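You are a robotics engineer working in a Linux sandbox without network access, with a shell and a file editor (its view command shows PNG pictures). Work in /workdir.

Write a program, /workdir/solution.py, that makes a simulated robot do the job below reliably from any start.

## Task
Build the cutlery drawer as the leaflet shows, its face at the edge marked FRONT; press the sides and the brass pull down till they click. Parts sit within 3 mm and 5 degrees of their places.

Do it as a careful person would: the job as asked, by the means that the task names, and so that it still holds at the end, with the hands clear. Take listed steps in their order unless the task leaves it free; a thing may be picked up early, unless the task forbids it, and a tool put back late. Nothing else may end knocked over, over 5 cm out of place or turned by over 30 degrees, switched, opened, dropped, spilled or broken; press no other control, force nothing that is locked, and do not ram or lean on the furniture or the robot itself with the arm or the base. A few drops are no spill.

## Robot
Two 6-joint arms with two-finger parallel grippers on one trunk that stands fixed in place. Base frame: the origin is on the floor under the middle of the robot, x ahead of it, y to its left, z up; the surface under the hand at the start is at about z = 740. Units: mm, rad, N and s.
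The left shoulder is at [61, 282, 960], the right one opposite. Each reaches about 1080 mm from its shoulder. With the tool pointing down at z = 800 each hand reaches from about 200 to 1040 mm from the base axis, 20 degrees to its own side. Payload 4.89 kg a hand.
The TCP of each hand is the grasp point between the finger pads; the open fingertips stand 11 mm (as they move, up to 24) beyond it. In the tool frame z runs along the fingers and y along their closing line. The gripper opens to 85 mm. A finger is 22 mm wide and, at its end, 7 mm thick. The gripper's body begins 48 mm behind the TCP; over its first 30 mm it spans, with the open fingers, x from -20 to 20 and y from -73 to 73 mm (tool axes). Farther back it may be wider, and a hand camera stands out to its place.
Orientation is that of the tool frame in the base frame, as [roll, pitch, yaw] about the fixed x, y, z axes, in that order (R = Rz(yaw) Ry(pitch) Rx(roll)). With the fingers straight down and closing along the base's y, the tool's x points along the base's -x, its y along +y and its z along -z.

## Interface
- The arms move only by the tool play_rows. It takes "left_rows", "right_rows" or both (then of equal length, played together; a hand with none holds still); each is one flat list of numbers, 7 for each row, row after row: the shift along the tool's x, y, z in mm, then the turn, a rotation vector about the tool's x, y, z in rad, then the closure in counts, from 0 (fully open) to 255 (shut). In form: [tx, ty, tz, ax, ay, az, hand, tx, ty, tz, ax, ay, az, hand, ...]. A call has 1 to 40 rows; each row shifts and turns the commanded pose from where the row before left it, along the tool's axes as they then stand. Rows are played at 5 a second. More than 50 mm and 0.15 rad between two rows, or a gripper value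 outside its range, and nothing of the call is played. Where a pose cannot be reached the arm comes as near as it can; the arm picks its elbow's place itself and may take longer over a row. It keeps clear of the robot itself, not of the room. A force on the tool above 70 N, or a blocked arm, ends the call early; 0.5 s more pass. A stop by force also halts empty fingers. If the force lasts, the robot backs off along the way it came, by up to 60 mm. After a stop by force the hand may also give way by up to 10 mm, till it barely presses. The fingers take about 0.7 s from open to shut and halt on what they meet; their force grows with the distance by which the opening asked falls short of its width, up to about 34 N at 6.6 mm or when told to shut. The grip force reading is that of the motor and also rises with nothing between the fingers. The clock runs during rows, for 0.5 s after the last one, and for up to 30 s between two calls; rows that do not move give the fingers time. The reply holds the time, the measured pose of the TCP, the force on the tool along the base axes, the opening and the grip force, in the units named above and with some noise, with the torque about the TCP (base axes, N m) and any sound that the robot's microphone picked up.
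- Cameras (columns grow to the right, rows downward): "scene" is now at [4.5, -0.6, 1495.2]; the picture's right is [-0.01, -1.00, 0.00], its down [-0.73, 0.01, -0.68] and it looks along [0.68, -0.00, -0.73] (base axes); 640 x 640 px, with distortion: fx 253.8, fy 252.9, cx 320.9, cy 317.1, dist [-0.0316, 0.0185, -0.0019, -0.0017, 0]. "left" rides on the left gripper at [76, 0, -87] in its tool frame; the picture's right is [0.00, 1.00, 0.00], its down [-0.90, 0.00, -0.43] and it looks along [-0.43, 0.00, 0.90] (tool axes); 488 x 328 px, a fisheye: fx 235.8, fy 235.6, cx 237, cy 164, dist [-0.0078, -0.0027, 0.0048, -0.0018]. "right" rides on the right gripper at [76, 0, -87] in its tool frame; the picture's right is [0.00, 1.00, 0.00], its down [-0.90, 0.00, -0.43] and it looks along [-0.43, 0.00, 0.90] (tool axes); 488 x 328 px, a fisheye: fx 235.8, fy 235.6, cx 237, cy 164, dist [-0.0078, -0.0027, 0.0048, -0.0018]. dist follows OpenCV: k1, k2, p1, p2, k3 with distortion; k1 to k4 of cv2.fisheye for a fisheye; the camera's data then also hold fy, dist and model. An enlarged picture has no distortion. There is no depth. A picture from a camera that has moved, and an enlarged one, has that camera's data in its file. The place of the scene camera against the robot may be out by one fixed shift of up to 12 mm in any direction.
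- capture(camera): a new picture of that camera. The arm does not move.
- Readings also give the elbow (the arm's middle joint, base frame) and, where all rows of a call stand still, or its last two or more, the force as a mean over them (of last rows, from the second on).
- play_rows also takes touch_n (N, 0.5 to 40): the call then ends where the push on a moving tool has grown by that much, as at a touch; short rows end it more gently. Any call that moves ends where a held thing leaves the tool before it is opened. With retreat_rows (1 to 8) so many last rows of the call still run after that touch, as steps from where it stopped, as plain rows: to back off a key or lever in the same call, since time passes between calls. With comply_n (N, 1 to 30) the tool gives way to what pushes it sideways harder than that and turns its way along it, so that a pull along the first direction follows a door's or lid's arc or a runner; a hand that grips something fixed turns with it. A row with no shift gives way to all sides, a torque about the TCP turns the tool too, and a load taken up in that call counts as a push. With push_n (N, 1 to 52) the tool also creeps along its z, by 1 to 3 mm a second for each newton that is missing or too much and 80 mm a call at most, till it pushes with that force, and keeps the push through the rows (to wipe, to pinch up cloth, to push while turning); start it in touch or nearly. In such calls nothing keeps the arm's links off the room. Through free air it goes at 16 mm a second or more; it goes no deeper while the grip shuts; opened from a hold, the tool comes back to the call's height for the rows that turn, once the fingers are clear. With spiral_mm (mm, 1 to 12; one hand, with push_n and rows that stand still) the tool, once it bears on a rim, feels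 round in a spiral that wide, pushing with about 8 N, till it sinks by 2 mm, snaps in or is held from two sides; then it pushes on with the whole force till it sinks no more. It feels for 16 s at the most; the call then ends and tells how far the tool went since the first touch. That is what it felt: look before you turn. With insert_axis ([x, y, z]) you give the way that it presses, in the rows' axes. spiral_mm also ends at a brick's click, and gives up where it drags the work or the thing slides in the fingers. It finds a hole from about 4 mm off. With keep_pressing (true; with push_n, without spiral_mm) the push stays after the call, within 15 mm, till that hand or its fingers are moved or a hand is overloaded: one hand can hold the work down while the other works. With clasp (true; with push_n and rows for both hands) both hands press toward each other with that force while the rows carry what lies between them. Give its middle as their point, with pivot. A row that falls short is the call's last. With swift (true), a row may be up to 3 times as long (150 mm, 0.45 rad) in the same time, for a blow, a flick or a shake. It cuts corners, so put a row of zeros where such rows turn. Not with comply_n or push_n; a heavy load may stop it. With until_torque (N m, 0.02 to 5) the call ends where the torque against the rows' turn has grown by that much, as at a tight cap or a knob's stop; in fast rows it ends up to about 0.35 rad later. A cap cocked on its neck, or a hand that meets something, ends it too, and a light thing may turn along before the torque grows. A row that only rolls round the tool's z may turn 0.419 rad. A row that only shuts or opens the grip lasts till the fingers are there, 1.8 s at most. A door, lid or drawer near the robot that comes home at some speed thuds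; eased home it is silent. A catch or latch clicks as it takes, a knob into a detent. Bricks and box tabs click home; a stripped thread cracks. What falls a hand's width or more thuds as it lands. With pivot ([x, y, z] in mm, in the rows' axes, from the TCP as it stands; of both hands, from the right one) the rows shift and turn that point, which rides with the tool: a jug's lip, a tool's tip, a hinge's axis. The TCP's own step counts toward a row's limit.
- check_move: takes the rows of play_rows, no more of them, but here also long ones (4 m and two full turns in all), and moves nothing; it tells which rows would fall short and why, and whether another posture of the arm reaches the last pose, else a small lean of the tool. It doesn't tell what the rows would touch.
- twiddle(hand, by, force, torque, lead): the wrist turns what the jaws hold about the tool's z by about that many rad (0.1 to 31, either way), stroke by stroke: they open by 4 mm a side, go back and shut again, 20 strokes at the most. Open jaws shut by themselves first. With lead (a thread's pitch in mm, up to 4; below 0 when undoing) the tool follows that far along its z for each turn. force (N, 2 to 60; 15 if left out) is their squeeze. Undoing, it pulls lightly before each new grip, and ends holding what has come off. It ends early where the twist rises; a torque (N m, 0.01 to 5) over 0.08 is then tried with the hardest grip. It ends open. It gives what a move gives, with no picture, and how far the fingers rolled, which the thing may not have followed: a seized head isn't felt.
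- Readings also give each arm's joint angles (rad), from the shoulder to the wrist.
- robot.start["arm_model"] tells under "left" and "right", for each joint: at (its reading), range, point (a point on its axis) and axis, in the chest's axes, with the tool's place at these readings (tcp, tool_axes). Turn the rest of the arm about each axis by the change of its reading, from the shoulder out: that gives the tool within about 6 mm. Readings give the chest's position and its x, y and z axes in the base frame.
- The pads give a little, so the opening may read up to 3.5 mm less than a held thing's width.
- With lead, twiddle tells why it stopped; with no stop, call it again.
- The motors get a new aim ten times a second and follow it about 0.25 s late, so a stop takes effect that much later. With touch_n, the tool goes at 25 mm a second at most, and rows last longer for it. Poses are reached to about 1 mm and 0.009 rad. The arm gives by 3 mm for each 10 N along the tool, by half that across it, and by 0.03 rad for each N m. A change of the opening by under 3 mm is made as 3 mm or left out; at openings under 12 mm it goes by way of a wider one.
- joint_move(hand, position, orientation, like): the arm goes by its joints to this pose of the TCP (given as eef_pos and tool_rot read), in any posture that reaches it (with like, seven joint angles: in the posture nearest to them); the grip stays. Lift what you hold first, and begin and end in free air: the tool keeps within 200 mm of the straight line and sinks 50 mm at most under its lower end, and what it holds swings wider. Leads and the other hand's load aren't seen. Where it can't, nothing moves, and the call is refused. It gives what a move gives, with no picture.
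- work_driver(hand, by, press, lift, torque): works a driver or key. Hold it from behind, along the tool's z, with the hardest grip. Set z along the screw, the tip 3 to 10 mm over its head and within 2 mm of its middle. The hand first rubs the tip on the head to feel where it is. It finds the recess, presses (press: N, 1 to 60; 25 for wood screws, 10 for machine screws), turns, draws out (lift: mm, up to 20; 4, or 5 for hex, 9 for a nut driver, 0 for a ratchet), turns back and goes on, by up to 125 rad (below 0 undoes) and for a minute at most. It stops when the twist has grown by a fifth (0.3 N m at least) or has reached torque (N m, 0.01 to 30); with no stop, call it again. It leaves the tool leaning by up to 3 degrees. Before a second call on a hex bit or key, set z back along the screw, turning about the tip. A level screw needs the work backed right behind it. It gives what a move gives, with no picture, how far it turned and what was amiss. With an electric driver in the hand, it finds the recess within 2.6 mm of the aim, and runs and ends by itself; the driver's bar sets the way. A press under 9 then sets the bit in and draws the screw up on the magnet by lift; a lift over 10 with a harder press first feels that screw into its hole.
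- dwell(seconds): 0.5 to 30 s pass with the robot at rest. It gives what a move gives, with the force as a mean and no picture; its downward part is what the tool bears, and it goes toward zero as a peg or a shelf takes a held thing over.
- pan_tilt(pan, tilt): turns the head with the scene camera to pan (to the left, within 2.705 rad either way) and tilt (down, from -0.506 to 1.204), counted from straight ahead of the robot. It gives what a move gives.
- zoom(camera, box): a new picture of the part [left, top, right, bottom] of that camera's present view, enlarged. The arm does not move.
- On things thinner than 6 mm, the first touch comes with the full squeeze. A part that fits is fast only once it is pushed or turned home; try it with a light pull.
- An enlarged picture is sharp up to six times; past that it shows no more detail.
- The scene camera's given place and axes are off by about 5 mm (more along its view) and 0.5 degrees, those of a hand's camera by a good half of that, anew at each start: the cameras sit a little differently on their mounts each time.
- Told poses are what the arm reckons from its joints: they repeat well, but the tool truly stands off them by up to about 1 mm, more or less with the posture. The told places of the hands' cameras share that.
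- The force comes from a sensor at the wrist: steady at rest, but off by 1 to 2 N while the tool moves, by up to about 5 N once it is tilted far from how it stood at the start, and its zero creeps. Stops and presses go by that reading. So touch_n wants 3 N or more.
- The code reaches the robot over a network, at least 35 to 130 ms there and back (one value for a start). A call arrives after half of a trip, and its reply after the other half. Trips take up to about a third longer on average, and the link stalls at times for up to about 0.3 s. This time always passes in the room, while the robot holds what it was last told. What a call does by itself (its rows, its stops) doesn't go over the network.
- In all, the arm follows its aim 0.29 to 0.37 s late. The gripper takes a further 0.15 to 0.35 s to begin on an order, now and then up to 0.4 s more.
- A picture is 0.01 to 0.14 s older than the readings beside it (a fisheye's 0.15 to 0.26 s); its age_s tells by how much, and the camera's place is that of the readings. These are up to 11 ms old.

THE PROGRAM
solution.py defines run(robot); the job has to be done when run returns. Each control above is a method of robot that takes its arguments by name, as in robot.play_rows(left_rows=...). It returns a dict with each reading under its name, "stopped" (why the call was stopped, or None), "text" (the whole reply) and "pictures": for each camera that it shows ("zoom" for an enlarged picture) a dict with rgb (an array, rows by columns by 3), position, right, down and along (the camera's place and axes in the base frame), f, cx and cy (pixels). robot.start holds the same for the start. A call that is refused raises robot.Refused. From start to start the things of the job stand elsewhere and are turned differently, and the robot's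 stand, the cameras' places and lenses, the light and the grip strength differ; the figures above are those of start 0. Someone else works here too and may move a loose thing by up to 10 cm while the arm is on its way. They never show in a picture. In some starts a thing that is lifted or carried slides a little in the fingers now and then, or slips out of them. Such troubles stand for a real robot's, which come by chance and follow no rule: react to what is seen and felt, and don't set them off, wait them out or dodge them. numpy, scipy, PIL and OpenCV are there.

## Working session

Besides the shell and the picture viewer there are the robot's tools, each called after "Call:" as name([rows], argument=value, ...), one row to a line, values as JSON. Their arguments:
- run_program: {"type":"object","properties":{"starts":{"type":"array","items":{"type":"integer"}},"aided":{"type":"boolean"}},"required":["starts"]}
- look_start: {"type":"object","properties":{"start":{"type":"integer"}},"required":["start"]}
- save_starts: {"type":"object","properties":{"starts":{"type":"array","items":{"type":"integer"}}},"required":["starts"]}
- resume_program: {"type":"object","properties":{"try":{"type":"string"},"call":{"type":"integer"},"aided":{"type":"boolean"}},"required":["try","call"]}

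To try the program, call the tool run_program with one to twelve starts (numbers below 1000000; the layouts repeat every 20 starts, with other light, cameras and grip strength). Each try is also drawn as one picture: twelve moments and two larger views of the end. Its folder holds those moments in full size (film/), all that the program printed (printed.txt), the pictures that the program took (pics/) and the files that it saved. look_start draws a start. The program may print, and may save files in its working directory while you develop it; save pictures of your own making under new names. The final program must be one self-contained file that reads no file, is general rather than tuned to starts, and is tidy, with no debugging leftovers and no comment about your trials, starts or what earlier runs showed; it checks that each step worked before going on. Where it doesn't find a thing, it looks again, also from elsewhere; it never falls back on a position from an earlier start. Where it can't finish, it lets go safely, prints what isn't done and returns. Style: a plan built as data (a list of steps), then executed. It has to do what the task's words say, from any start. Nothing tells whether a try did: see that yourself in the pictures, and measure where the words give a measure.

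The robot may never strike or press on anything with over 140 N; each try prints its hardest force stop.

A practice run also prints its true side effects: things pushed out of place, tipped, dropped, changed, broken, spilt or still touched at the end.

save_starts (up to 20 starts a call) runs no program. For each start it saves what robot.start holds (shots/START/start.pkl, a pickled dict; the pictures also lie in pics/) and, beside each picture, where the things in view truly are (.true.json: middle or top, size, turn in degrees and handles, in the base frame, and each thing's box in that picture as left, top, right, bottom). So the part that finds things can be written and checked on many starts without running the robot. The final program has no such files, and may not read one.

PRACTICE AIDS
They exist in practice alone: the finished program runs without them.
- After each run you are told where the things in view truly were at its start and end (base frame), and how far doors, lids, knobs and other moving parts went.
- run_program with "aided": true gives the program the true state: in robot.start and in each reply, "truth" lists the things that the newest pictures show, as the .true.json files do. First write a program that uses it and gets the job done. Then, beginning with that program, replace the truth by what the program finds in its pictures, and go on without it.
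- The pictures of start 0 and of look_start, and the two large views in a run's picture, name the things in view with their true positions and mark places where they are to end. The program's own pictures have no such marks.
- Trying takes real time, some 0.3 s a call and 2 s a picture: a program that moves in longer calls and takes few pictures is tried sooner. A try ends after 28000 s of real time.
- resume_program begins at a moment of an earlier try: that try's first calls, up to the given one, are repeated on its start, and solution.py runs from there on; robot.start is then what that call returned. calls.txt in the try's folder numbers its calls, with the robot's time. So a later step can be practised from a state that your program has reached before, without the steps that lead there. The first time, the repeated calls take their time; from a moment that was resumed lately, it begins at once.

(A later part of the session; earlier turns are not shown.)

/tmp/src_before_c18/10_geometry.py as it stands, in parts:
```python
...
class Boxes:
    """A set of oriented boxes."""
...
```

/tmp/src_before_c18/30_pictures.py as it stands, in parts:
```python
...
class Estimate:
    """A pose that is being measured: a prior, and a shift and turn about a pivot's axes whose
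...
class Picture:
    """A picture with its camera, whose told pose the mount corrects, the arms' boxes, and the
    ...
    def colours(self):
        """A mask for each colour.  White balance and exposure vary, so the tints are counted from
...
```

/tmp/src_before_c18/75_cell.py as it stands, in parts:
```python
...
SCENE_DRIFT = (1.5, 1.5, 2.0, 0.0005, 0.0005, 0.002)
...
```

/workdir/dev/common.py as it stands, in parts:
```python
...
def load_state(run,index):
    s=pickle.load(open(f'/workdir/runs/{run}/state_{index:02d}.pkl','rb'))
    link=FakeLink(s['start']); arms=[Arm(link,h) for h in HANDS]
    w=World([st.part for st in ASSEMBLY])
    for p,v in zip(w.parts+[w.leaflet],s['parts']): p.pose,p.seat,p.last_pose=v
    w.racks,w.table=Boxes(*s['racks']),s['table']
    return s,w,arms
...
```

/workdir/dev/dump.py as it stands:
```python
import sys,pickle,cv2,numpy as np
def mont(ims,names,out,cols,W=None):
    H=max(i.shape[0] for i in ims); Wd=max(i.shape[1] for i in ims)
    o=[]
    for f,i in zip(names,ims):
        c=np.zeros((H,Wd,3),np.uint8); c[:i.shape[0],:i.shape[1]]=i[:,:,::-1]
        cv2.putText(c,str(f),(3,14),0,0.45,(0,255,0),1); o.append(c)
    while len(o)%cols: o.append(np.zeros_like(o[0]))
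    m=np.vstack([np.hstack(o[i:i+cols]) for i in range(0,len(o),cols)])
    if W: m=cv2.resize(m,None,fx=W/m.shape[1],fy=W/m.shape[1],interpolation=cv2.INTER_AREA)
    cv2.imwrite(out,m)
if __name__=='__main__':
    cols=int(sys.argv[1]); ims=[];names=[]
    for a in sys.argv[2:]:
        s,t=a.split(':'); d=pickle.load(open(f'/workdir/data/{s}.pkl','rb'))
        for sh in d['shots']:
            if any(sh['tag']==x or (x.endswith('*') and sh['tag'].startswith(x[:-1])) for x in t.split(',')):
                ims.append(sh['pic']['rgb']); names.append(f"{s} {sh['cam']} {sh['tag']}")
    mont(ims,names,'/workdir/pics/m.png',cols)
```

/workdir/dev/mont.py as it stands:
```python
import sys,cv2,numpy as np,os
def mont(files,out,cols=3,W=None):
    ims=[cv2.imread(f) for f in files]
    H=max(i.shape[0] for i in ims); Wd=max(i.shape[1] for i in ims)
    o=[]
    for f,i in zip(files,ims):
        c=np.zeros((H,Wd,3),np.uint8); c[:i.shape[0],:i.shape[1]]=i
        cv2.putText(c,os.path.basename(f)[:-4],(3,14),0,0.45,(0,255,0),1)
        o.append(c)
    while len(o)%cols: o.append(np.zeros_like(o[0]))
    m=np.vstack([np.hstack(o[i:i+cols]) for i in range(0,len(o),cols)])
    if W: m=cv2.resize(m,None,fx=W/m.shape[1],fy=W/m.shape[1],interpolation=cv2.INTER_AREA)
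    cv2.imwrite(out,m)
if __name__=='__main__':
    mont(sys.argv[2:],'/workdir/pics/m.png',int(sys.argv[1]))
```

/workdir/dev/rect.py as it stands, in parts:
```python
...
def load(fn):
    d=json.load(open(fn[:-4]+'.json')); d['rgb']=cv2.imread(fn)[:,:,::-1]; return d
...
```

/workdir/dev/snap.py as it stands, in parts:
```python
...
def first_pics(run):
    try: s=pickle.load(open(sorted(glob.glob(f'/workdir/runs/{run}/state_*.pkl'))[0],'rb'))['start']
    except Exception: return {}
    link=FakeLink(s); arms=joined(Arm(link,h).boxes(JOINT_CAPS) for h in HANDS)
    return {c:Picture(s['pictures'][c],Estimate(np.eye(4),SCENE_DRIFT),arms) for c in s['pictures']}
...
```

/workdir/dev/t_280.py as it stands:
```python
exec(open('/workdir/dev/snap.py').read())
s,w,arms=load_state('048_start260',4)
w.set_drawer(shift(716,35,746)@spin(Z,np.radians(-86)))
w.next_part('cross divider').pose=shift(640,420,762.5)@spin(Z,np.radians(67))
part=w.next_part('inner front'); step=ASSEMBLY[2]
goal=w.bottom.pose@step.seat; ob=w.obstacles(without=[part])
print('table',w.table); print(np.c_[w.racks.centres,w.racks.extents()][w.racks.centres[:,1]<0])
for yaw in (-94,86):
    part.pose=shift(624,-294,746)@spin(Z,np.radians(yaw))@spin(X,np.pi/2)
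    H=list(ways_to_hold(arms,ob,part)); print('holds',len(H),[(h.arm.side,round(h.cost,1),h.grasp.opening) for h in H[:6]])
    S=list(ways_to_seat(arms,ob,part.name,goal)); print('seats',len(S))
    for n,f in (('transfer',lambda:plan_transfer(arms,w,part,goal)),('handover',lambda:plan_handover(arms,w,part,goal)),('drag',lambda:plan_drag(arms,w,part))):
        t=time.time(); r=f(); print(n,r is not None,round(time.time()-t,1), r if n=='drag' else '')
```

```bash
cd /workdir && export OMP_NUM_THREADS=1 OPENBLAS_NUM_THREADS=1 && time python3 dev/t_280.py; cat dev/snap.py dev/common.py; ls runs | tail -40 | tr '\n' ' '; ls shots | head -30 | tr '\n' ' '; ls dev | tr '\n' ' '
```

```text
table [[ 552. -600.]
 [1250.  680.]]
[[ 725.11 -295.47  751.     14.2    80.03   11.  ]
 [ 705.11 -295.52  751.     14.2    80.03   11.  ]
 [ 685.11 -295.57  751.     14.2    80.03   11.  ]
 [ 665.11 -295.62  751.     14.2    80.03   11.  ]
 [ 645.11 -295.67  751.     14.2    80.03   11.  ]
 [ 625.11 -295.72  751.     14.2    80.03   11.  ]
 [ 770.07 -295.42  751.     14.11   80.02   11.  ]
 [ 820.3  -295.58  751.     17.56   80.01   11.  ]]
holds 0 []
seats 3968
transfer False 0.3 
handover False 3.4 
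drag False 10.9 None
holds 0 []
seats 3968
transfer False 0.4 
handover False 3.4 
drag False 10.5 None
exec(open('/workdir/dev/common.py').read())
@lru_cache(maxsize=2)
def first_pics(run):
    try: s=pickle.load(open(sorted(glob.glob(f'/workdir/runs/{run}/state_*.pkl'))[0],'rb'))['start']
    except Exception: return {}
    link=FakeLink(s); arms=joined(Arm(link,h).boxes(JOINT_CAPS) for h in HANDS)
    return {c:Picture(s['pictures'][c],Estimate(np.eye(4),SCENE_DRIFT),arms) for c in s['pictures']}
def load_snap(path):
    if not path.startswith('/'):
        r,n=path.split(':'); path=glob.glob(f'/workdir/runs/{r}/snap_{int(n):03d}_*.pkl')[0]
    d=pickle.load(open(path,'rb'))
    w=World([s.part for s in ASSEMBLY])
    for p,(n,pose,seat_) in zip(w.parts+[w.leaflet],d['parts']): p.name,p.pose,p.seat=n,pose,seat_
    w.racks=Boxes(*d['racks']); w.table=d['table']
    pics=[]; first=first_pics(path.split('/')[3])
    for data,c,m,a in d['pics']:
        p=Picture(data,Estimate(m,SCENE_DRIFT),Boxes(*a),first.get(c)); p.cam=c; p.drifts=c=='scene'; pics.append(p)
    w.parts[d['part']].last_pose=d['last'] if len(w.racks) else None
    return d,w,w.parts[d['part']],pics
def overlay(w,part,p,up=1,drawer=True):
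    S=[Sighting(p,part.shape,Estimate(part.pose,RESTING),w.solids(without=[part]).grown(.5))] if part.pose is not None else []
    if drawer: S.append(Sighting(p,w.drawer(),Estimate(w.bottom.pose,RESTING),w.solids(without=w.built).grown(3)))
    return draw(S,up)
import sys,pickle,glob,time,cv2,numpy as np
sys.path.insert(0,'/workdir/dev')
for f in sorted(glob.glob('/workdir/src/[0-9]*.py')): exec(compile(open(f).read(),f,'exec'))
from dump import mont
def log(*a): pass
NAMES={'drawer bottom':'bottom','drawer back':'back','drawer face':'face','top till':'till','left drawer side':'left side','right drawer side':'right side','edge pull':'pull'}
def true_parts(truth):
    out=[]
    for t in truth:
        n=NAMES.get(t['name'],t['name'])
        if n not in SHAPES: continue
        P=shift(*t['centre'])@spin(Z,np.radians(t['yaw']))
        if 'side' in n: P=P@spin(Z,np.pi/2)@shift(z=4.5)
        if n=='face': P=P@shift(y=-11.5,z=0.5)
        if n.endswith('divider'): P[2,3]=round(P[2,3]-0.5)+0.5 if abs(P[2,3]-746)>1 else P[2,3]
        if n.endswith('divider') and abs(t['foot_top_z'][1]-t['foot_top_z'][0]-45)<0.6: P[2,3]=t['foot_top_z'][0]+22.5
        if n=='cross divider' and t.get('tilt',0)>60: P=P@spin(X,np.pi/2)
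        out.append((n,P,t))
    return out
def load(s): return pickle.load(open(f'/workdir/data/{s}.pkl','rb'))
def draw(sightings,up=1,img=None):
    pic=sightings[0].picture
    im=cv2.resize(np.ascontiguousarray(pic.rgb),None,fx=up,fy=up,interpolation=cv2.INTER_CUBIC) if img is None else img
    for s in sightings:
        e,sup=s.support()
        for p,v in zip(s.picture.project(e.points),sup):
            cv2.circle(im,tuple(np.round(((p+0.5)*up-0.5)*16).astype(int)),12,(int(255*(1-v)),int(255*v),0),-1,cv2.LINE_AA,4)
    return im
def sumboxes(l):
    o=Boxes()
    for b in l: o=o+b
    return o
def pics_of(d,mounts):
    out=[]
    for sh in d['shots']:
        g=sumboxes([gripper_boxes(85).grown(1).at(sh['tools'][h]) for h in HANDS])
        p=Picture(sh['pic'],mounts[sh['cam']],g); p.tag=sh['tag']; p.cam=sh['cam']; out.append(p)
    return out
def new_mounts():
    m={h:Estimate(np.eye(4),[1.8,1.8,4.5,.004,.004,.004]) for h in HANDS}
    m['scene']=Estimate(np.eye(4),[10,10,12,.01,.01,.01]); return m
def calibrated(s):
    d=load(s); m=new_mounts(); pics=pics_of(d,m); parts=true_parts(d['truth'])
    B=[P for n,P,t in parts if n=='bottom'][0]
    others=sumboxes([SHAPES[n].boxes.grown(3).at(P) for n,P,t in parts if n!='bottom'])
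    e=Estimate(B,[10,10,0.3,.001,.001,.05])
    S=[Sighting(p,SHAPES['bottom'],e,others) for p in pics if p.tag.startswith('bottom')]
    fit(S,[e,m['left'],m['right']],(8,4,2,1))
    S=[Sighting(p,SHAPES['bottom'],e,others) for p in pics if p.tag.startswith('tile')]
    fit(S,[m['scene']],(30,15,8,4,2,1))
    parts=[(n,e.pose if n=='bottom' else P,t) for n,P,t in parts]
    return d,m,pics,parts
K6=np.array([1,1,1,1e3,1e3,1e3])
np.set_printoptions(precision=2,suppress=True,linewidth=200)
class FakeLink:
    def __init__(s,start): s.readings=dict(start)
def true_world(s):
    d=load(s); link=FakeLink(d['start']); arms=[Arm(link,h) for h in HANDS]
    w=World([st.part for st in ASSEMBLY])
    for n,P,t in true_parts(d['truth']):
        p=[p for p in w.parts if p.name==n and p.pose is None][0]; p.pose=P
    X0,Y0=[p.pose[:2,3]-(0,220) for p in w.parts if p.name=='right side'][0]
    w.leaflet.pose=shift(X0+192,Y0+55,TABLE+6)@spin(Z,-np.pi/2)@spin(X,-0.62)@shift(z=152.5)
    import os
    if os.path.exists('/workdir/data/leaf.pkl'): w.leaflet.pose=pickle.load(open('/workdir/data/leaf.pkl','rb'))[s]
    w.racks=Boxes.spans((X0-66,X0+66,Y0+205,Y0+431,740,762),(X0-150,X0+24,Y0-366,Y0-234,740,762))
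    w.table=np.array([[X0-275,Y0-650],[X0+450,Y0+650]])
    return d,arms,w
def load_state(run,index):
    s=pickle.load(open(f'/workdir/runs/{run}/state_{index:02d}.pkl','rb'))
    link=FakeLink(s['start']); arms=[Arm(link,h) for h in HANDS]
    w=World([st.part for st in ASSEMBLY])
    for p,v in zip(w.parts+[w.leaflet],s['parts']): p.pose,p.seat,p.last_pose=v
    w.racks,w.table=Boxes(*s['racks']),s['table']
    return s,w,arms
def show_world(w):
    for p in w.parts:
        print(f'{p.name:14s}', None if p.pose is None else (p.pose[:3,3].round(1), 'up',p.pose[2,:3].round(2), 'yaw', round(np.degrees(heading(p.pose)),1)), 'built' if p.seat is not None else '')
047_start251 047_start252 047_start253 047_start254 047_start255 047_start256 047_start257 047_start258 047_start259 048_start260 048_start261 048_start262 048_start263 048_start264 048_start265 048_start266 048_start267 048_start268 048_start269 049_start270 049_start271 049_start272 049_start273 049_start274 049_start275 049_start276 049_start277 049_start278 049_start279 050_start280 050_start281 050_start282 050_start283 050_start284 050_start285 050_start286 050_start287 050_start288 050_start289 051_start281 0 1 10 11 12 13 14 15 16 17 18 19 2 3 4 5 6 7 8 9 brief.sh build.sh cmp_find.py collect.py common.py dump.py ed.py final.sh final_err.py hooks.py hooks2.py lastpic.py lg.sh lib0.py measure.py mk_fallen.py mk_findset.py mk_leaf.py mont.py r_survey.py rect.py replay.py rims.py snap.py sv.py t_131.py t_184.py t_184b.py t_280.py t_big.py t_cal.py t_cal2.py t_cal3.py t_caps.py t_col.py t_conf.py t_conf2.py t_conf6.py t_drawer.py t_ev.py t_ev2.py t_ev3.py t_face.py t_face2.py t_face3.py t_fallen.py t_find.py t_find2.py t_find3.py t_flip.py t_grip.py t_hand.py t_ink.py t_leaf.py t_len.py t_len2.py t_len3.py t_m2.py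 t_m3.py t_m4.py t_m5.py t_m6.py t_m7.py t_mask.py t_meas.py t_mem.py t_plan.py t_pull.py t_pull2.py t_pullfit.py t_rake.py t_shape.py t_show.py t_site.py t_site2.py t_site3.py t_stage.py t_stage2.py t_sym.py t_till.py t_v6.py t_v7.py unused.py v1.py v2.py v3.py v4.py v5.py x_281.py x_a.py x_dragtest.py x_drop.py x_p.py x_pull.py x_rake.py x_till.py 
real	0m36.270s
user	0m35.362s
sys	0m0.397s
```

```bash
cd /workdir && cat src/30_pictures.py src/75_cell.py
```

```text
# ---------------------------------------------------------------------------------------------
# Pictures, and the fit of shapes to them
# ---------------------------------------------------------------------------------------------

TABLE = 740.0
TINTS = {"table": ((-0.2, 0.17), (-0.04, 0.04), (-0.7, 0.4)),
         "pine": ((0.3, 1.25), (0.035, 0.17), (-1.2, 1.2)),
         "walnut": ((0.58, 1.5), (-0.11, 0.035), (-1.9, 0.35)),
         "brass": ((0.9, 2.2), (0.17, 0.6), (-1.6, 0.7)),
         "white": ((0.06, 0.6), (-0.06, 0.06), (0.16, 1.4))}


class Estimate:
    """A pose that is being measured: a prior, and a shift and turn about a pivot's axes whose
    expected sizes are the spread."""

    def __init__(self, prior, spread, pivot=None):
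        self.prior, self.spread = prior, np.array(spread, float)
        self.pivot = shift(*prior[:3, 3]) if pivot is None else pivot
        self.change, self.pose = np.zeros(6), prior

    def adjust(self, step):
        self.change = self.change + step
        change = make_pose(self.change[:3], self.change[3:])
        self.pose = self.pivot @ change @ inverse(self.pivot) @ self.prior


class Picture:
    """A picture with its camera, whose told pose the mount corrects, the arms' boxes, and the
    same camera's first picture."""

    def __init__(self, data, mount, arms, first=None):
        self.rgb, self.mount, self.arms, self.first = data["rgb"], mount, arms, first
        self.told = np.eye(4)
        self.told[:3] = np.column_stack([data[k] for k in ("right", "down", "along", "position")])
        self.focal = np.array([data["f"], data.get("fy", data["f"])])
        self.centre = np.array([data["cx"], data["cy"]]) - 0.5
        self.fisheye = data["dist"] if data.get("model") == "fisheye" else None
        self.size = np.array(self.rgb.shape[1::-1])
        self.explained = np.zeros(self.rgb.shape[:2], np.uint8)

    @property
    def pose(self):
        return self.told @ self.mount.pose

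    @property
    def eye(self):
        return self.pose[:3, 3]

    def project(self, points):
        local = carry(inverse(self.pose), points)
        if self.fisheye is None:
            return self.centre + self.focal * local[..., :2] / np.maximum(local[..., 2:], 1.0)
        radius = np.hypot(local[..., :1], local[..., 1:2]) + 1e-9
        angle = np.arctan2(radius, local[..., 2:])
        bent = angle * np.polyval([*self.fisheye[::-1], 1], np.minimum(angle, 1.3) ** 2)
        return self.centre + self.focal * local[..., :2] * bent / radius

    def rays(self, pixels):
        flat = (pixels - self.centre) / self.focal
        depth = np.ones(flat.shape[:-1] + (1,))
        if self.fisheye is not None:
            angle = np.linalg.norm(flat, axis=-1, keepdims=True) + 1e-9
            depth = angle / np.tan(angle)
        return unit(np.concatenate([flat, depth], -1)) @ self.pose[:3, :3].T

    def shows(self, pixels, margin=4):
        u, v = pixels[..., 0], pixels[..., 1]
        width, height = self.size - 1 - margin
        inside = (u > margin) & (u < width) & (v > margin) & (v < height)
        if self.fisheye is None:
            return inside
        return inside & (np.hypot(u - self.centre[0], v - self.centre[1]) < self.focal[0] - margin)

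    def scale(self, points):
        """Pixels for each mm at these points."""
        local = carry(inverse(self.pose), points)
        distance = local[..., 2] if self.fisheye is None else np.linalg.norm(local, axis=-1)
        return self.focal[0] / np.maximum(distance, 20.0)

    @staticmethod
    def sample(image, pixels):
        """The image at rows of pixels."""
        return cv2.remap(image, pixels.astype(np.float32), None, cv2.INTER_LINEAR,
                         borderMode=cv2.BORDER_REPLICATE)

    def at_points(self, image, points):
        """The image at the pixels that show the points."""
        columns, rows = np.clip(np.int32(self.project(points) + 0.5), 0, self.size - 1).T
        return image[rows, columns]

    @property
    def smooth(self):
        return cv2.GaussianBlur(self.rgb.astype(np.float32), (0, 0), 0.8)

    @cached_property
    def slopes(self):
        """The structure tensor (xx, xy, yy) of the colours, and the brightness."""
        smooth = self.smooth
        dx, dy = (cv2.Sobel(smooth, -1, *order, scale=1 / 8) for order in ((1, 0), (0, 1)))
        return np.dstack([values.mean(2) for values in (dx * dx, dx * dy, dy * dy, smooth)])

    @cached_property
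    def grain(self):
        """The contrast that mere noise has in this picture."""
        xx, _, yy, brightness = cv2.split(self.slopes[::3, ::3])
        return np.percentile((np.sqrt(xx + yy) / (brightness + 40))[brightness > 50], 40)

    @property
    def tints(self):
        """Each pixel's warmth, greenness and lightness."""
        red, green, blue = cv2.split(np.log(self.smooth + 6))
        return cv2.merge([red - blue, green - (red + blue) / 2, (red + green + blue) / 3])

    @cached_property
    def table_tint(self):
        """The tint of the blue table; as in the first picture, if this one shows none of it."""
        spots = np.mgrid[450:1100:10, -650:650:10, TABLE:TABLE + 1].reshape(3, -1).T
        spots = spots[self.shows(self.project(spots))]
        pixels = self.project(spots[~self.arms.hide(self.eye, spots)])
        seen = self.tints[tuple(pixels.astype(int).T[::-1])]
        seen = seen[seen[:, 2] > 3.9] if np.any(seen[:, 2] > 3.9) else self.tints.reshape(-1, 3)
        tint = np.median(seen[seen[:, 0] < np.percentile(seen[:, 0], 15) + 0.12], 0)
        if self.first and tint[0] > self.first.table_tint[0] + 0.09:
            return self.first.table_tint
        return tint

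    @cached_property
    def colours(self):
        """A mask for each colour.  White balance and exposure vary, so the tints are counted from
        that of the table, and pine or white may be burnt out."""
        tints, burnt = self.tints, self.smooth > 250
        masks = {colour: cv2.inRange(tints, *(np.array(bounds).T + self.table_tint)) > 0
                 for colour, bounds in TINTS.items()}
        masks["pine"] |= burnt[..., 0] & (tints[..., 1] > self.table_tint[1] + 0.03)
        masks["white"] |= burnt[..., 2]
        return masks

    @cached_property
    def ridges(self):
        """The pixels on thin edges, the direction across each, and for each of eight directions
        the distance from every pixel to the nearest edge that runs so, in quarter pixels."""
        xx, xy, yy, brightness = np.moveaxis(cv2.GaussianBlur(self.slopes, (0, 0), 0.7), 2, 0)
        contrast = np.sqrt(np.hypot(xx - yy, 2 * xy)) / (brightness + 40)
        angle = np.arctan2(2 * xy, xx - yy) / 2
        across = np.dstack([np.cos(angle), np.sin(angle)])
        pixels = np.dstack(np.meshgrid(*map(np.arange, self.size)))
        on_edge = (contrast > 0.008 + 1.6 * self.grain) & (self.explained == 0)
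        for side in (-1, 1):
            on_edge &= contrast >= self.sample(contrast, pixels + side * across)
        near = [np.abs(wrap(2 * angle - k * np.pi / 4)) < 0.75 for k in range(8)]
        distances = (cv2.distanceTransform(np.uint8(~(on_edge & n)), cv2.DIST_L2, 3) for n in near)
        quarters = [np.uint8(4 * np.minimum(distance, 63) + 0.5) for distance in distances]
        return pixels[on_edge], across[on_edge], np.array(quarters)

    def without(self, edges, boxes, printed):
        """A copy in which the edges of these boxes, and all on the printed ones, don't count."""
        other, (width, height) = copy.copy(self), self.size
        other.explained = np.uint8((self.depths(printed) < self.depths(boxes))[:height, :width])
        edges = self.visible(edges, boxes.grown(-1.2))
        strokes = self.project(edges.points[:, None] + [[-2], [2]] * edges.tangents[:, None])
        for stroke, scale in zip(np.int32(strokes + 0.5), self.scale(edges.points)):
            cv2.line(other.explained, *stroke, 1, int(2.5 + 2 * scale))
        vars(other).pop("ridges", None)
        return other

    def depths(self, boxes):
        """For every pixel, how far away the nearest of the boxes or the arms is."""
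        pixels = np.dstack(np.meshgrid(*(np.arange(2, n + 2, 4) for n in self.size)))
        depths = (boxes + self.arms).depths(self.eye, self.rays(pixels).reshape(-1, 3))
        depths = np.float32(np.minimum(depths, 1e4)).reshape(pixels.shape[:2])
        return cv2.erode(depths, np.ones((3, 3), np.uint8)).repeat(4, 0).repeat(4, 1)

    def on_level(self, pixels, heights):
        """The points at these heights that the pixels show."""
        rays = self.rays(pixels)
        return self.eye + rays * (heights - self.eye[2]) / np.minimum(rays[..., 2:], -0.05)

    def visible(self, edges, blockers):
        """The edge points that this picture should show."""
        toward = unit(self.eye - edges.points)
        widths = (edges.normals @ toward[..., None]).max((1, 2)) * self.scale(edges.points)
        end_on = np.abs((edges.tangents * toward).sum(1)) > 0.97
        edges = edges[(widths > 2.5) & ~end_on & self.shows(self.project(edges.points))]
        nearer = edges.points + 1.5 * unit(self.eye - edges.points)
        return edges[~(blockers + self.arms).hide(self.eye, nearer)]

    def match(self, edges, reach):
        """Look across each edge point, as far as the reach, for the picture's own edge.

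        Gives the direction across, how far along it that edge lies in pixels, and how clear
        it is, from 0 to 1."""
        pixels = self.project(edges.points)
        along = unit(self.project(edges.points + edges.tangents) - pixels)
        across = np.c_[-along[:, 1], along[:, 0]]
        limit = np.clip(reach * self.scale(edges.points), 1.5, 40)[:, None]
        steps = np.arange(-np.ceil(limit.max()) - 1, np.ceil(limit.max()) + 2)
        line = pixels[:, None] + steps[:, None] * across[:, None]
        xx, xy, yy, brightness = np.moveaxis(
            sum(self.sample(self.slopes, line + k * along[:, None]) for k in (-1, 0, 1)) / 3, 2, 0)
        nx, ny = across[:, :1], across[:, 1:]
        crossing = xx * nx * nx + 2 * xy * nx * ny + yy * ny * ny
        strength = np.sqrt(np.maximum(crossing - 2 * (xx + yy - crossing), 0))
        before, here, after = strength[:, :-2], strength[:, 1:-1], strength[:, 2:]
        contrast = here / (brightness[:, 1:-1] + 40)
        clarity = np.clip((contrast - self.grain) / (0.008 + self.grain), 0, 1)
        clarity *= (here >= before) & (here > after) & (np.abs(steps[1:-1]) <= limit + 0.5)
        best = (clarity * contrast ** 0.5 * np.exp(-1.5 * (steps[1:-1] / limit) ** 2)).argmax(1)
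        before, here, after, clarity = (values[np.arange(len(best)), best]
                                        for values in (before, here, after, clarity))
        fraction = 0.5 * (after - before) / np.maximum(2 * here - before - after, 1e-6)
        return across, steps[1:-1][best] + np.clip(fraction, -0.5, 0.5), clarity


@dataclass
class Sighting:
    """A shape that is to be fitted to a picture, with the boxes that may hide it."""
    picture: Picture
    shape: Shape
    estimate: Estimate
    blockers: Boxes

    def visible(self):
        """The edge points to look for, in the shape's own frame."""
        pose = self.estimate.pose
        blockers = self.blockers + self.shape.boxes.grown(-1.2).at(pose)
        return self.picture.visible(self.shape.edges.at(pose), blockers).at(inverse(pose))

    def support(self):
        """The visible edge points, and how well the picture bears out each one."""
        edges = self.visible().at(self.estimate.pose)
        if not len(edges.points):
            return edges, np.zeros(0)
        _, offsets, clarity = self.picture.match(edges, 1.0)
        allowed = np.hypot(0.8, 0.45 * self.picture.scale(edges.points))
        return edges, clarity * np.exp(-0.5 * (offsets / allowed) ** 2)

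    def equations(self, edges, reach, unknowns):
        """Weighted rows and right sides of the linear system that moves edges onto edges."""
        picture = self.picture
        edges = edges.at(self.estimate.pose)
        across, offsets, clarity = picture.match(edges, reach)
        pixels, scale = picture.project(edges.points), picture.scale(edges.points)
        slope = np.column_stack([((picture.project(edges.points + 0.1 * axis) - pixels)
                                  * across).sum(1) * 10 for axis in np.eye(3)])
        rows = np.zeros((len(offsets), 6 * len(unknowns)))
        for estimate, pivot, sign in ((self.estimate, self.estimate.pivot, 1),
                                      (picture.mount, picture.told, -1)):
            if estimate in unknowns:
                local = slope @ pivot[:3, :3]
                lever = carry(inverse(pivot), edges.points) - estimate.change[:3]
                first = 6 * unknowns.index(estimate)
                rows[:, first:first + 6] = sign * np.c_[local, np.cross(lever, local)]
        tolerance = np.hypot(0.5, 0.35 * reach * scale)
        weights = np.sqrt(clarity) / (1 + (offsets / tolerance) ** 2) / np.hypot(1.0, 0.6 * scale)
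        return rows * weights[:, None], offsets * weights


def fit(sightings, unknowns, reaches=(3.0, 1.5, 0.8)):
    """Adjust the unknown estimates till the shapes' edges lie on those of the pictures."""
    firmness = 1 / np.concatenate([estimate.spread for estimate in unknowns]) ** 2
    for reach in reaches:
        seen = [(sighting, sighting.visible()) for sighting in sightings]
        for _ in range(3):
            matrix = np.diag(firmness)
            side = -firmness * np.concatenate([estimate.change for estimate in unknowns])
            for sighting, edges in seen:
                if len(edges.points):
                    rows, offsets = sighting.equations(edges, reach, unknowns)
                    matrix += rows.T @ rows
                    side += rows.T @ offsets
            for estimate, step in zip(unknowns, np.linalg.solve(matrix, side).reshape(-1, 6)):
                estimate.adjust(step)


# ---------------------------------------------------------------------------------------------
# The robot in its surroundings
# ---------------------------------------------------------------------------------------------

HAND_MOUNT = (1.8, 1.8, 4.5, 0.004, 0.004, 0.004)
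SCENE_MOUNT = (10.0, 10.0, 12.0, 0.01, 0.01, 0.01)
HAND_DRIFT = (0.4, 0.5, 0.7, 0.002, 0.002, 0.0015)
SCENE_DRIFT = (1.5, 1.5, 2.0, 0.0005, 0.0005, 0.002)
REST_PLACE = np.array([420.0, 680.0, 1030.0])


def surroundings(place, radius):
    return place + radius * np.array([X, -X, Y, -Y])


class Cell:
    """The arms, the cameras, what is known of the table, and the part that is being dealt with."""

    def __init__(self, robot, names):
        self.link, self.world = Link(robot), World(names)
        self.arms = [Arm(self.link, side) for side in HANDS]
        self.mounts = {side: Estimate(np.eye(4), HAND_MOUNT) for side in HANDS}
        self.mounts["scene"] = Estimate(np.eye(4), SCENE_MOUNT)
        self.first_pictures, self.part = {}, None
        self.overview = self.picture(robot.start["pictures"]["scene"], "scene")

    @property
    def clicked(self):
        """Whether a part that isn't counted as built in yet has clicked home."""
        return self.link.latched > sum(bool(part.shape.catches) for part in self.world.built)

    def other(self, arm):
        return self.arms[1 - self.arms.index(arm)]

    def picture(self, data, camera):
        arms = joined(arm.boxes(JOINT_CAPS) for arm in self.arms)
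        picture = Picture(data, self.mounts[camera], arms, self.first_pictures.get(camera))
        self.first_pictures.setdefault(camera, picture)
        return picture

    def capture(self, arm):
        reply = self.link.call("capture", camera=arm.side)
        return self.picture(reply["pictures"][arm.side], arm.side)

    def zoom(self, camera, view, points):
        """An enlarged picture of the part of the camera's view that shows the points."""
        pixels = view.project(points)
        low, high = pixels.min(0), pixels.max(0)
        size = np.clip((high - low).max() + 6, view.size.max() / 7, view.size.min())
        corner = np.clip((low + high - size) / 2, 0, view.size - size)
        box = [int(value) for value in (*corner, *(corner + size))]
        reply = self.link.call("zoom", camera=camera, box=box)
        return self.picture(reply["pictures"]["zoom"], camera)

    def from_afar(self, place, radius):
        """The scene camera's picture of what lies within the radius of a place."""
        return self.zoom("scene", self.overview, surroundings(place, radius))

    def close_ups(self, arm, part, from_afar=()):
        """The hand's picture of the part, enlarged too if that is small.  Where the scene camera's
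        picture of some parts is added, both cameras get mounts that may be fitted to agree."""
        pictures = [self.capture(arm)]
        corners = part.shape.hull.at(part.pose).grown(12).corners()[0]
        if np.ptp(pictures[0].project(corners), axis=0).max() < 220:
            pictures.append(self.zoom(arm.side, pictures[0], corners))
        if from_afar:
            mount = Estimate(self.mounts[arm.side].pose, HAND_DRIFT)
            for picture in pictures:
                picture.mount = mount
            corners = joined(each.boxes() for each in from_afar).grown(15).corners()
            pictures.append(self.zoom("scene", self.overview, corners.reshape(-1, 3)))
            pictures[-1].mount = Estimate(self.mounts["scene"].pose, SCENE_DRIFT)
        return pictures

    def route(self, arm, goal):
        obstacles = self.world.obstacles(without=[arm.load]) + self.other(arm).boxes()
        return plan_route(arm, goal, obstacles)

    def travel(self, arm, goal):
        """Move the arm, with its load, clear of all that is known."""
        route = self.route(arm, goal)
        if route is None:
            raise Setback(f"the {arm.side} hand has no clear way")
        arm.move(*route)

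    def rest(self, arm):
        """Take the arm out of the way."""
        pose = look_down(REST_PLACE * (1, arm.sign, 1))
        if np.linalg.norm(arm.pose[:3, 3] - pose[:3, 3]) > 20:
            self.travel(arm, pose)

    def engage(self, arm):
        """Leave the table to this arm."""
        self.rest(self.other(arm))

    def view(self, arm, target, distance, turn=0.0):
        """A picture of the target by the arm's camera, or None if the arm can't get there."""
        pose = viewpoint(arm, target, distance, turn, self.world.obstacles(without=[arm.load]))
        if pose is None or self.other(arm).load:
            return None
        self.engage(arm)
        route = self.route(arm, pose)
        if route is None:
            return None
        arm.move(*route)
        if not arm.load:
            arm.set_opening(FULL_OPENING)
        return self.capture(arm)

    def nearest(self, place):
        """The arms, first the one that is at work or else nearer to the place."""
        return sorted(self.arms, key=lambda arm: (not arm.load, np.linalg.norm(arm.base - place)))
```

```bash
cd /workdir && ls runs/050_start280/pics | head -20; cat runs/050_start280/printed.txt | head -40; python3 dev/mont.py 2 runs/050_start280/pics/00[2-5]_zoom.png; ls runs/050_start280
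```

```text
000_left.json
000_left.png
000_right.json
000_right.png
000_scene.json
000_scene.png
005_zoom.json
005_zoom.png
006_zoom.json
006_zoom.png
007_zoom.json
007_zoom.png
008_zoom.json
008_zoom.png
009_zoom.json
009_zoom.png
010_zoom.json
010_zoom.png
013_left.json
013_left.png
Setback: the inner front slipped out of the right hand.
Setback: no hand can take the inner front to its seat.
Setback: no hand can take the inner front to its seat.
Setback: no hand can take the inner front to its seat.
Setback: no hand can take the inner front to its seat.
Setback: no hand can take the inner front to its seat.
Setback: no hand can take the inner front to its seat.
Setback: no hand can take the inner front to its seat.
Setback: no hand can take the inner front to its seat.
Setback: no hand can take the inner front to its seat.
Setback: no hand can take the inner front to its seat.
Setback: no hand can take the inner front to its seat.
Given up: no hand can take the inner front to its seat. Not done: building in the inner front, building in the back, building in the cross divider, building in the long divider, building in the long divider, building in the long divider, building in the short divider, building in the short divider, building in the face, building in the pull, building in the till, making sure of the catches.
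calls.txt
film
film.png
pics
printed.txt
solution.py
```

```bash
cd /workdir && python3 dev/mont.py 2 runs/050_start280/pics/006_zoom.png runs/050_start280/pics/007_zoom.png runs/050_start280/pics/009_zoom.png $(ls runs/050_start280/pics/*_zoom.png | tail -1)
```

```text
(no output)
```

View /workdir/pics/m.png

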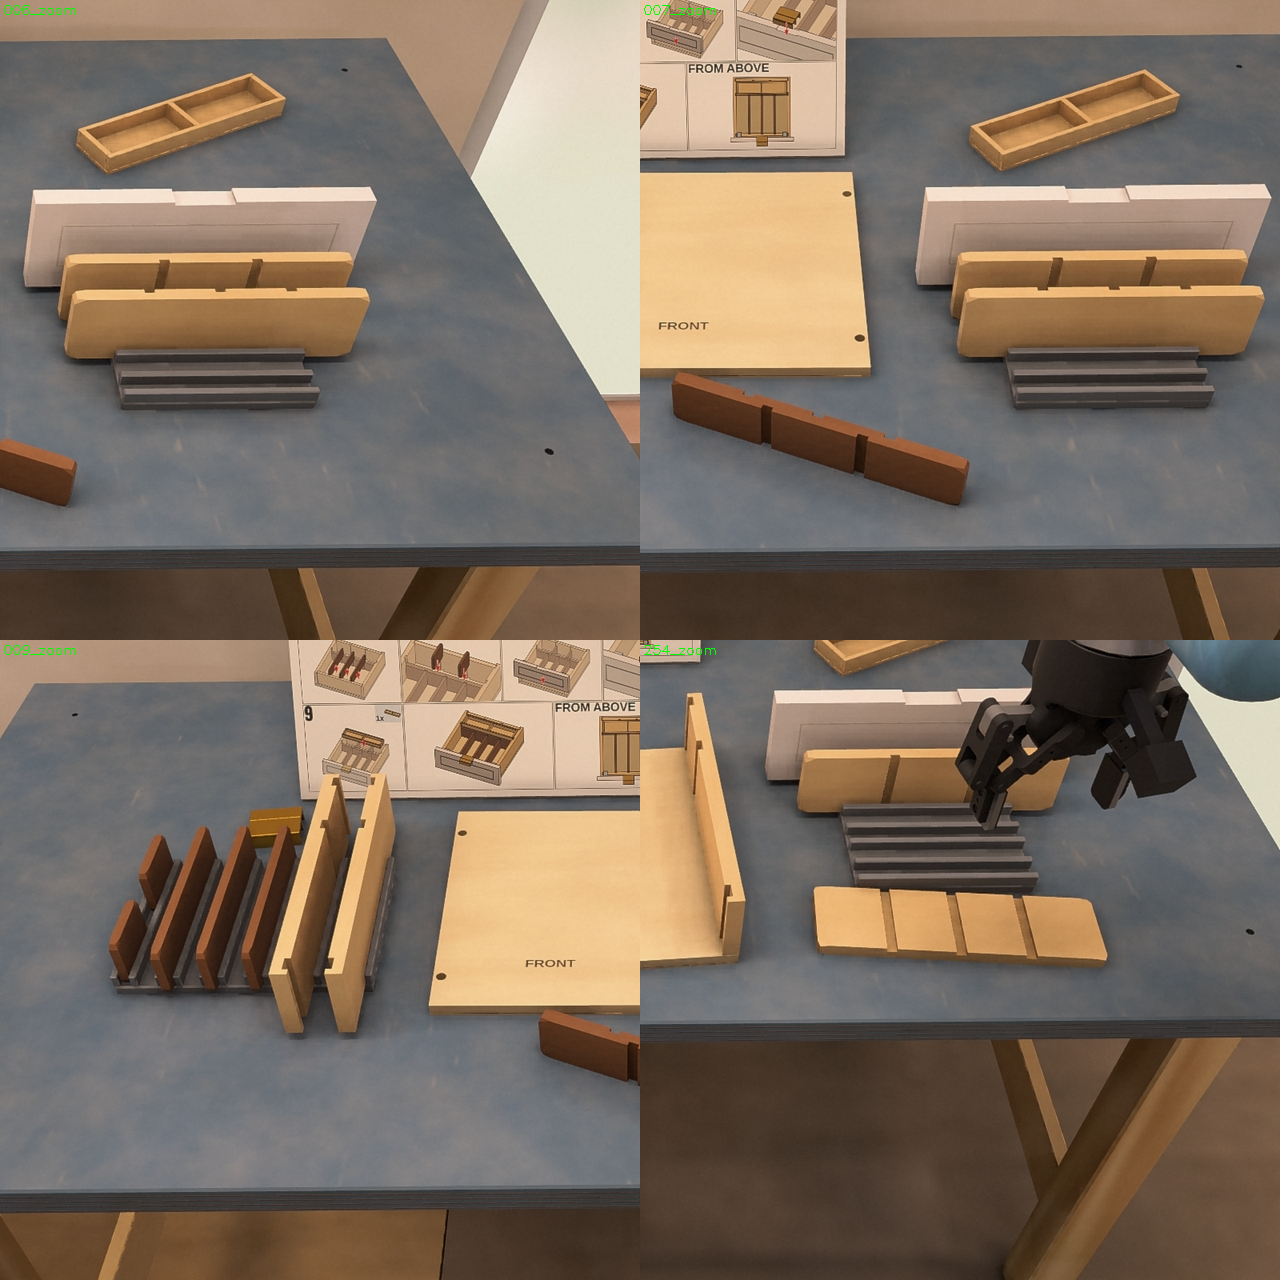

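```bash
cd /workdir && export OMP_NUM_THREADS=1 OPENBLAS_NUM_THREADS=1 && ls data | tr '\n' ' '; sed -n 1,200p src/10_geometry.py; cat dev/hooks.py dev/hooks2.py | head -150
```

```text
20.pkl 21.pkl 22.pkl 23.pkl 24.pkl 25.pkl 26.pkl 27.pkl 28.pkl 29.pkl 30.pkl 31.pkl 32.pkl 33.pkl 34.pkl 35.pkl 36.pkl 37.pkl 38.pkl 39.pkl fallen.pkl findset.pkl leaf.pkl # ---------------------------------------------------------------------------------------------
# Poses and boxes
# ---------------------------------------------------------------------------------------------

X, Y, Z = np.eye(3)


def unit(v):
    return v / np.maximum(np.linalg.norm(v, axis=-1, keepdims=True), 1e-9)


def make_pose(place=(0, 0, 0), turn=(0, 0, 0)):
    """The pose with this origin and this rotation vector."""
    pose = np.eye(4)
    pose[:3, :3] = cv2.Rodrigues(np.array(turn, float))[0]
    pose[:3, 3] = place
    return pose


def shift(x=0.0, y=0.0, z=0.0):
    pose = np.eye(4)
    pose[:3, 3] = x, y, z
    return pose


def spin(axis, angle):
    return make_pose(turn=np.asarray(axis) * angle)


def inverse(pose):
    out = np.eye(4)
    out[:3, :3] = pose[:3, :3].T
    out[:3, 3] = -pose[:3, :3].T @ pose[:3, 3]
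    return out


def carry(pose, points):
    """Points of a pose's own frame, in the frame that the pose is given in."""
    return np.asarray(points) @ pose[:3, :3].T + pose[:3, 3]


def rotation_vector(pose):
    return Rotation.from_matrix(pose[:3, :3]).as_rotvec()


def difference(pose, reference):
    """Shift and turn that lead from the reference to the pose, in the reference's axes."""
    step = inverse(reference) @ pose
    return np.r_[step[:3, 3], rotation_vector(step)]


def heading(pose):
    return np.arctan2(pose[1, 0], pose[0, 0])


def wrap(angle):
    return (angle + np.pi) % (2 * np.pi) - np.pi


def moved_to(pose, place):
    out = pose.copy()
    out[:3, 3] = place
    return out


def level(pose):
    """The pose without its tilt."""
    return shift(*pose[:3, 3]) @ spin(Z, heading(pose))


def within(region, points):
    """Which points lie over the rectangle, given by its least and its greatest x and y."""
    return np.all((points[..., :2] > region[0]) & (points[..., :2] < region[1]), -1)


class Boxes:
    """A set of oriented boxes."""

    CORNERS = np.array(list(itertools.product((-1.0, 1.0), repeat=3)))

    def __init__(self, centres=(), axes=(), halves=()):
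        self.centres = np.reshape(centres, (-1, 3))
        self.axes = np.reshape(axes, (-1, 3, 3))
        self.halves = np.reshape(halves, (-1, 3))

    @classmethod
    def spans(cls, *spans):
        """Boxes given as (x0, x1, y0, y1, z0, z1)."""
        ends = np.array(spans, float).reshape(-1, 3, 2)
        return cls(ends.mean(2), np.tile(np.eye(3), (len(ends), 1, 1)), np.ptp(ends, axis=2) / 2)

    @classmethod
    def bars(cls, starts, ends, widths, depths, side=X):
        """Boxes that run from the starts to the ends; their depth lies toward the side."""
        starts, ends = np.array(starts, float), np.array(ends, float)
        along = unit(ends - starts)
        across = unit(np.cross(along, side))
        halves = np.broadcast_arrays(np.linalg.norm(ends - starts, axis=1), widths, depths)
        return cls((starts + ends) / 2, np.stack([along, across, np.cross(along, across)], 2),
                   np.transpose(halves) / 2)

    def __len__(self):
        return len(self.centres)

    def __add__(self, other):
        return Boxes(np.r_[self.centres, other.centres], np.r_[self.axes, other.axes],
                     np.r_[self.halves, other.halves])

    def __getitem__(self, which):
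        return Boxes(self.centres[which], self.axes[which], self.halves[which])

    def at(self, pose):
        return Boxes(carry(pose, self.centres), pose[:3, :3] @ self.axes, self.halves)

    def grown(self, margin):
        return Boxes(self.centres, self.axes, np.maximum(self.halves + margin, 0.01))

    def corners(self):
        local = self.CORNERS * self.halves[:, None]
        return self.centres[:, None] + local @ self.axes.transpose(0, 2, 1)

    def extents(self):
        """Half sizes along the axes of the frame."""
        return (np.abs(self.axes) @ self.halves[..., None])[..., 0]

    def lowest(self):
        return (self.centres - self.extents())[:, 2].min()

    def gap(self, other, enough=40.0):
        """A lower bound on the distance to the other boxes; negative where they overlap."""
        apart = (np.abs(self.centres[:, None] - other.centres)
                 - self.extents()[:, None] - other.extents()).max(2)
        i, j = np.nonzero(apart < enough)
        if not len(i):
            return enough
        a, b = self.axes[i].transpose(0, 2, 1), other.axes[j].transpose(0, 2, 1)
        crossed = unit(np.cross(a[:, :, None], b[:, None]).reshape(-1, 9, 3))
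        lines = np.concatenate([a, b, crossed], 1)
        gaps = (np.abs(lines @ (self.centres[i] - other.centres[j])[..., None])
                - np.abs(lines @ self.axes[i]) @ self.halves[i][..., None]
                - np.abs(lines @ other.axes[j]) @ other.halves[j][..., None])[..., 0]
        gaps[np.linalg.norm(lines, axis=2) < 0.5] = -np.inf
        return min(gaps.max(1).min(), enough)

    def contain(self, points):
        """Which of the points lie inside a box."""
        local = ((points[:, None] - self.centres)[:, :, None] @ self.axes)[:, :, 0]
        return (np.abs(local) < self.halves).all(2).any(1)

    def depths(self, eye, rays):
        """How far each ray, a unit vector from the eye, goes till it meets a box."""
        depths = np.full(len(rays), np.inf)
        offsets = self.centres - eye
        misses = (offsets ** 2).sum(1) - np.maximum(rays @ offsets.T, 0) ** 2
        i, j = np.nonzero(misses < (self.halves ** 2).sum(1))
        start = -(offsets[:, None] @ self.axes)[:, 0][j]
        ways = (rays[i, None] @ self.axes[j])[:, 0]
        ways[np.abs(ways) < 1e-9] = 1e-9
        first, second = (-self.halves[j] - start) / ways, (self.halves[j] - start) / ways
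        enters, leaves = np.minimum(first, second).max(1), np.maximum(first, second).min(1)
        met = (enters < leaves) & (enters > 0)
        np.minimum.at(depths, i[met], enters[met])
        return depths

    def hide(self, eye, points):
        """Which of the points the boxes hide from the eye."""
        return self.depths(eye, unit(points - eye)) < np.linalg.norm(points - eye, axis=1)


# ---- development hooks (never part of the final program) ----
import time, pickle, traceback
np.set_printoptions(precision=2, suppress=True, linewidth=200)
K6 = np.array([1, 1, 1, 1e3, 1e3, 1e3])
NAMES={'drawer bottom':'bottom','drawer back':'back','drawer face':'face','top till':'till','left drawer side':'left side','right drawer side':'right side','edge pull':'pull'}
LOG = open("log.txt", "w")
def log(*a):
    print(*a, file=LOG, flush=True)
def true_parts(truth):
    out=[]
    for t in truth:
        n=NAMES.get(t['name'],t['name'])
        if n not in SHAPES: continue
        P=shift(*t['centre'])@spin(Z,np.radians(t['yaw']))
        if 'side' in n: P=P@spin(Z,np.pi/2)@shift(z=4.5)
        if n=='face': P=P@shift(y=-11.5,z=0.5)
        if n=='cross divider' and t.get('tilt',0)>60: P=P@spin(X,np.pi/2)
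        out.append((n,P,t))
    return out
def err(part, truth):
    es=[difference(part.pose@S,P) for n,P,t in true_parts(truth) if n==part.name for S in (part.shape.symmetries if part.name!='bottom' else [np.eye(4)])]
    return min(es,key=lambda e:np.linalg.norm(e[:3])+50*np.linalg.norm(e[3:])) if es else None
# ---- tracing ----
CELL = []
def _truth(): return CELL[0].link.readings.get('truth') or []
def _now(): return '%.0f' % CELL[0].link.readings['time_s']
CALLS=[0]
_call = Link.call
def _call2(self, control, **a):
    CALLS[0] += 1
    r = _call(self, control, **a)
    h = r['text'].partition('heard:')[2].strip()
    if h or (r['stopped'] and 'as was asked' not in r['stopped']): log('   call', CALLS[0], control, '|', (r['stopped'] or '')[:90], '| heard', h)
    return r
Link.call = _call2
_init = Cell.__init__
def _init2(self, *a):
    _init(self, *a); CELL.append(self)
Cell.__init__ = _init2
SHOTS = []
_pic = Cell.picture
def _pic2(self, data, camera):
    p = _pic(self, data, camera); p.data, p.cam, p.n = data, camera, CALLS[0]; return p
Cell.picture = _pic2
def trace(name, after=None):
    f = globals()[name]
    @__import__('functools').wraps(f)
    def g(*a, **k):
        log(f'[{_now()}s #{CALLS[0]} cpu{time.process_time():.0f}]', name, *[getattr(x, 'name', None) or getattr(x, 'part', None) or getattr(x, 'side', '') for x in a if not isinstance(x,(Cell,World))])
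        r = f(*a, **k)
        if after: after(r, *a)
        return r
    globals()[name] = g
def _e(part):
    e = err(part, _truth()) if part.pose is not None else None
    return None if e is None else (e * K6).round(1)
def _snap(tag, world, part, pictures):
    pickle.dump(dict(tag=tag, part=world.parts.index(part), last=part.last_pose, truth=_truth(), pics=[(p.data, p.cam, p.mount.pose, (p.arms.centres, p.arms.axes, p.arms.halves)) for p in pictures],
        parts=[(p.name, p.pose, p.seat) for p in world.parts + [world.leaflet]], racks=(world.racks.centres, world.racks.axes, world.racks.halves), table=world.table, tools=[a.pose for a in CELL[0].arms]), open(f'snap_{CALLS[0]:03d}_{tag}.pkl', 'wb'))
_confirm = confirm
def confirm(world, part, pictures, least, earlier=()):
    b = part.pose; _snap('confirm', world, part, [*earlier, *pictures])
    _confirm(world, part, pictures, least, earlier)
    log('   confirm', (difference(part.pose, b) * K6).round(1), 'err', _e(part))
_mp = measure_part
def measure_part(world, part, pictures, pivot, searches, drawer):
    b = part.pose; _snap('measure', world, part, pictures)
    r = _mp(world, part, pictures, pivot, searches, drawer)
    e = err(world.bottom, _truth())
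    log('   part %.2f' % r, (difference(part.pose, b) * K6).round(1), 'err', _e(part), *(['drawer', (difference(world.bottom.pose, LASTB[0]) * K6).round(1)[[0,1,5]], 'err', None if e is None else e[:3].round(1)] if drawer else []))
    return r
_sa = search_around
def search_around(world, part, pictures, near, before):
    keep, part.last_pose = part.last_pose, near; _snap('find', world, part, pictures); part.last_pose = keep
    r = _sa(world, part, pictures, near, before)
    if r: log('   at', r.pose[:3,3], 'up', r.pose[2,:3], 'err', _e(Part(part.name, r.pose)))
    return r
LASTB=[None]
_md = measure_drawer
def measure_drawer(world, pictures, *a):
    LASTB[0] = world.bottom.pose
    return _md(world, pictures, *a)
for _n in ('survey', 'prepare', 'build_in', 'find', 'look_for', 'pick', 'set_down', 'insert', 'press', 'inspect', 'drag', 'hand_over', 'get_clear', 'park', 'secure'):
    if _n in globals(): trace(_n)
def _state(cell):
    w = cell.world
    return dict(parts=[(p.pose, p.seat, p.last_pose) for p in w.parts + [w.leaflet]], racks=(w.racks.centres, w.racks.axes, w.racks.halves), table=w.table,
        mounts={k: m.pose for k, m in cell.mounts.items()}, closures=[a.closure for a in cell.arms], aims=[a.aim for a in cell.arms], start=START[0])
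START = []
_persist = persist
def persist(cell, action, *a):
    index = next((i for i, p in enumerate(PLAN) if p[1] is action and p[2:] == a), len(PLAN))
    log(f'STEP {index} #{CALLS[0]}', a[0].part if a else '')
    pickle.dump(dict(_state(cell), index=index, calls=CALLS[0]), open(f'state_{index:02d}.pkl', 'wb'))
    return _persist(cell, action, *a)
PLAN = [(n, globals()[f.__name__], *a) for n, f, *a in PLAN]
RESUME, STOP_AT, LOST = None, None, None
_run0 = run
def _run(robot):
    if not RESUME:
        START.append({k: v for k, v in robot.start.items() if k != 'truth'})
        return _run0(robot)
    s = pickle.load(open(f'/workdir/runs/{RESUME[0]}/state_{RESUME[1]:02d}.pkl', 'rb')); START.append(s['start'])
    now = dict(robot.start); robot.start = {**s['start'], **now, 'pictures': s['start']['pictures'], 'arm_model': s['start']['arm_model']}
    cell = Cell(robot, [st.part for st in ASSEMBLY]); w = cell.world; CALLS[0] = s['calls']
    for p, v in zip(w.parts + [w.leaflet], s['parts']): p.pose, p.seat, p.last_pose = v
    w.racks, w.table = Boxes(*s['racks']), s['table']
    for k, m in cell.mounts.items(): m.pose = m.prior = s['mounts'][k]
    cell.link.latched = sum(bool(p.shape.catches) for p in w.built)
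    for a, c, aim in zip(cell.arms, s['closures'], s['aims']): a.closure, a.aim = c, aim
    if LOST:
        CALLS[0] = LOST[0]; p = w.next_part(LOST[1]); p.pose = shift(*LOST[2]); p.lose(); w.drawer_doubted = len(LOST) > 3
        for a in cell.arms: a.aim, a.closure = a.pose, int(round(255 * (1 - min(a.opening / 85, 1))))
        get_clear(cell)
    for _, action, *a in PLAN[s['index']:STOP_AT]:
        if persist(cell, action, *a): break
def run(robot):
    try:
        _run(robot)
    except Exception:
        log(traceback.format_exc()); print('EXC', traceback.format_exc()[-300:])
    log('end', _now(), CALLS[0], 'cpu', time.process_time())
```

```bash
cd /workdir && export OMP_NUM_THREADS=1 OPENBLAS_NUM_THREADS=1 && cat > dev/t_rack.py <<'EOF'
exec(open('/workdir/dev/snap.py').read())
import json,os
def run_tiles(run):
    s,w,arms=load_state(run,1)
    first=first_pics(run)
    out=[]
    for f in sorted(glob.glob(f'/workdir/runs/{run}/pics/*_zoom.json'))[1:6]:
        d=json.load(open(f)); d['rgb']=cv2.imread(f[:-4]+'png')[...,::-1].copy()
        out.append(Picture(d,Estimate(s['mounts']['scene'],SCENE_DRIFT),Boxes(),first.get('scene')))
    return w,out
if __name__=='__main__':
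    ims=[]
    for run in sys.argv[1:]:
        w,pics=run_tiles(run)
        for p in (pics[0],pics[3]):
            im=p.rgb.copy(); m=p.colours['table']; im[m]=(im[m]*0.5+np.array([0,120,0])).astype(np.uint8)
            ims.append(im[100:500])
    cv2.imwrite('pics/m.png',np.vstack([np.hstack(ims[i:i+2]) for i in range(0,len(ims),2)])[...,::-1])
EOF
cat runs/048_start260/pics/006_zoom.json; python3 dev/t_rack.py 048_start260 048_start261 048_start262
```

```text
{"position": [11.8, 2.1, 1508.2], "right": [0.0211, -0.9998, 0.0], "down": [-0.628, -0.0133, -0.7781], "along": [0.778, 0.0165, -0.6281], "f": 408.5, "cx": 309.2, "cy": 214.4, "age_s": 0.044}
```

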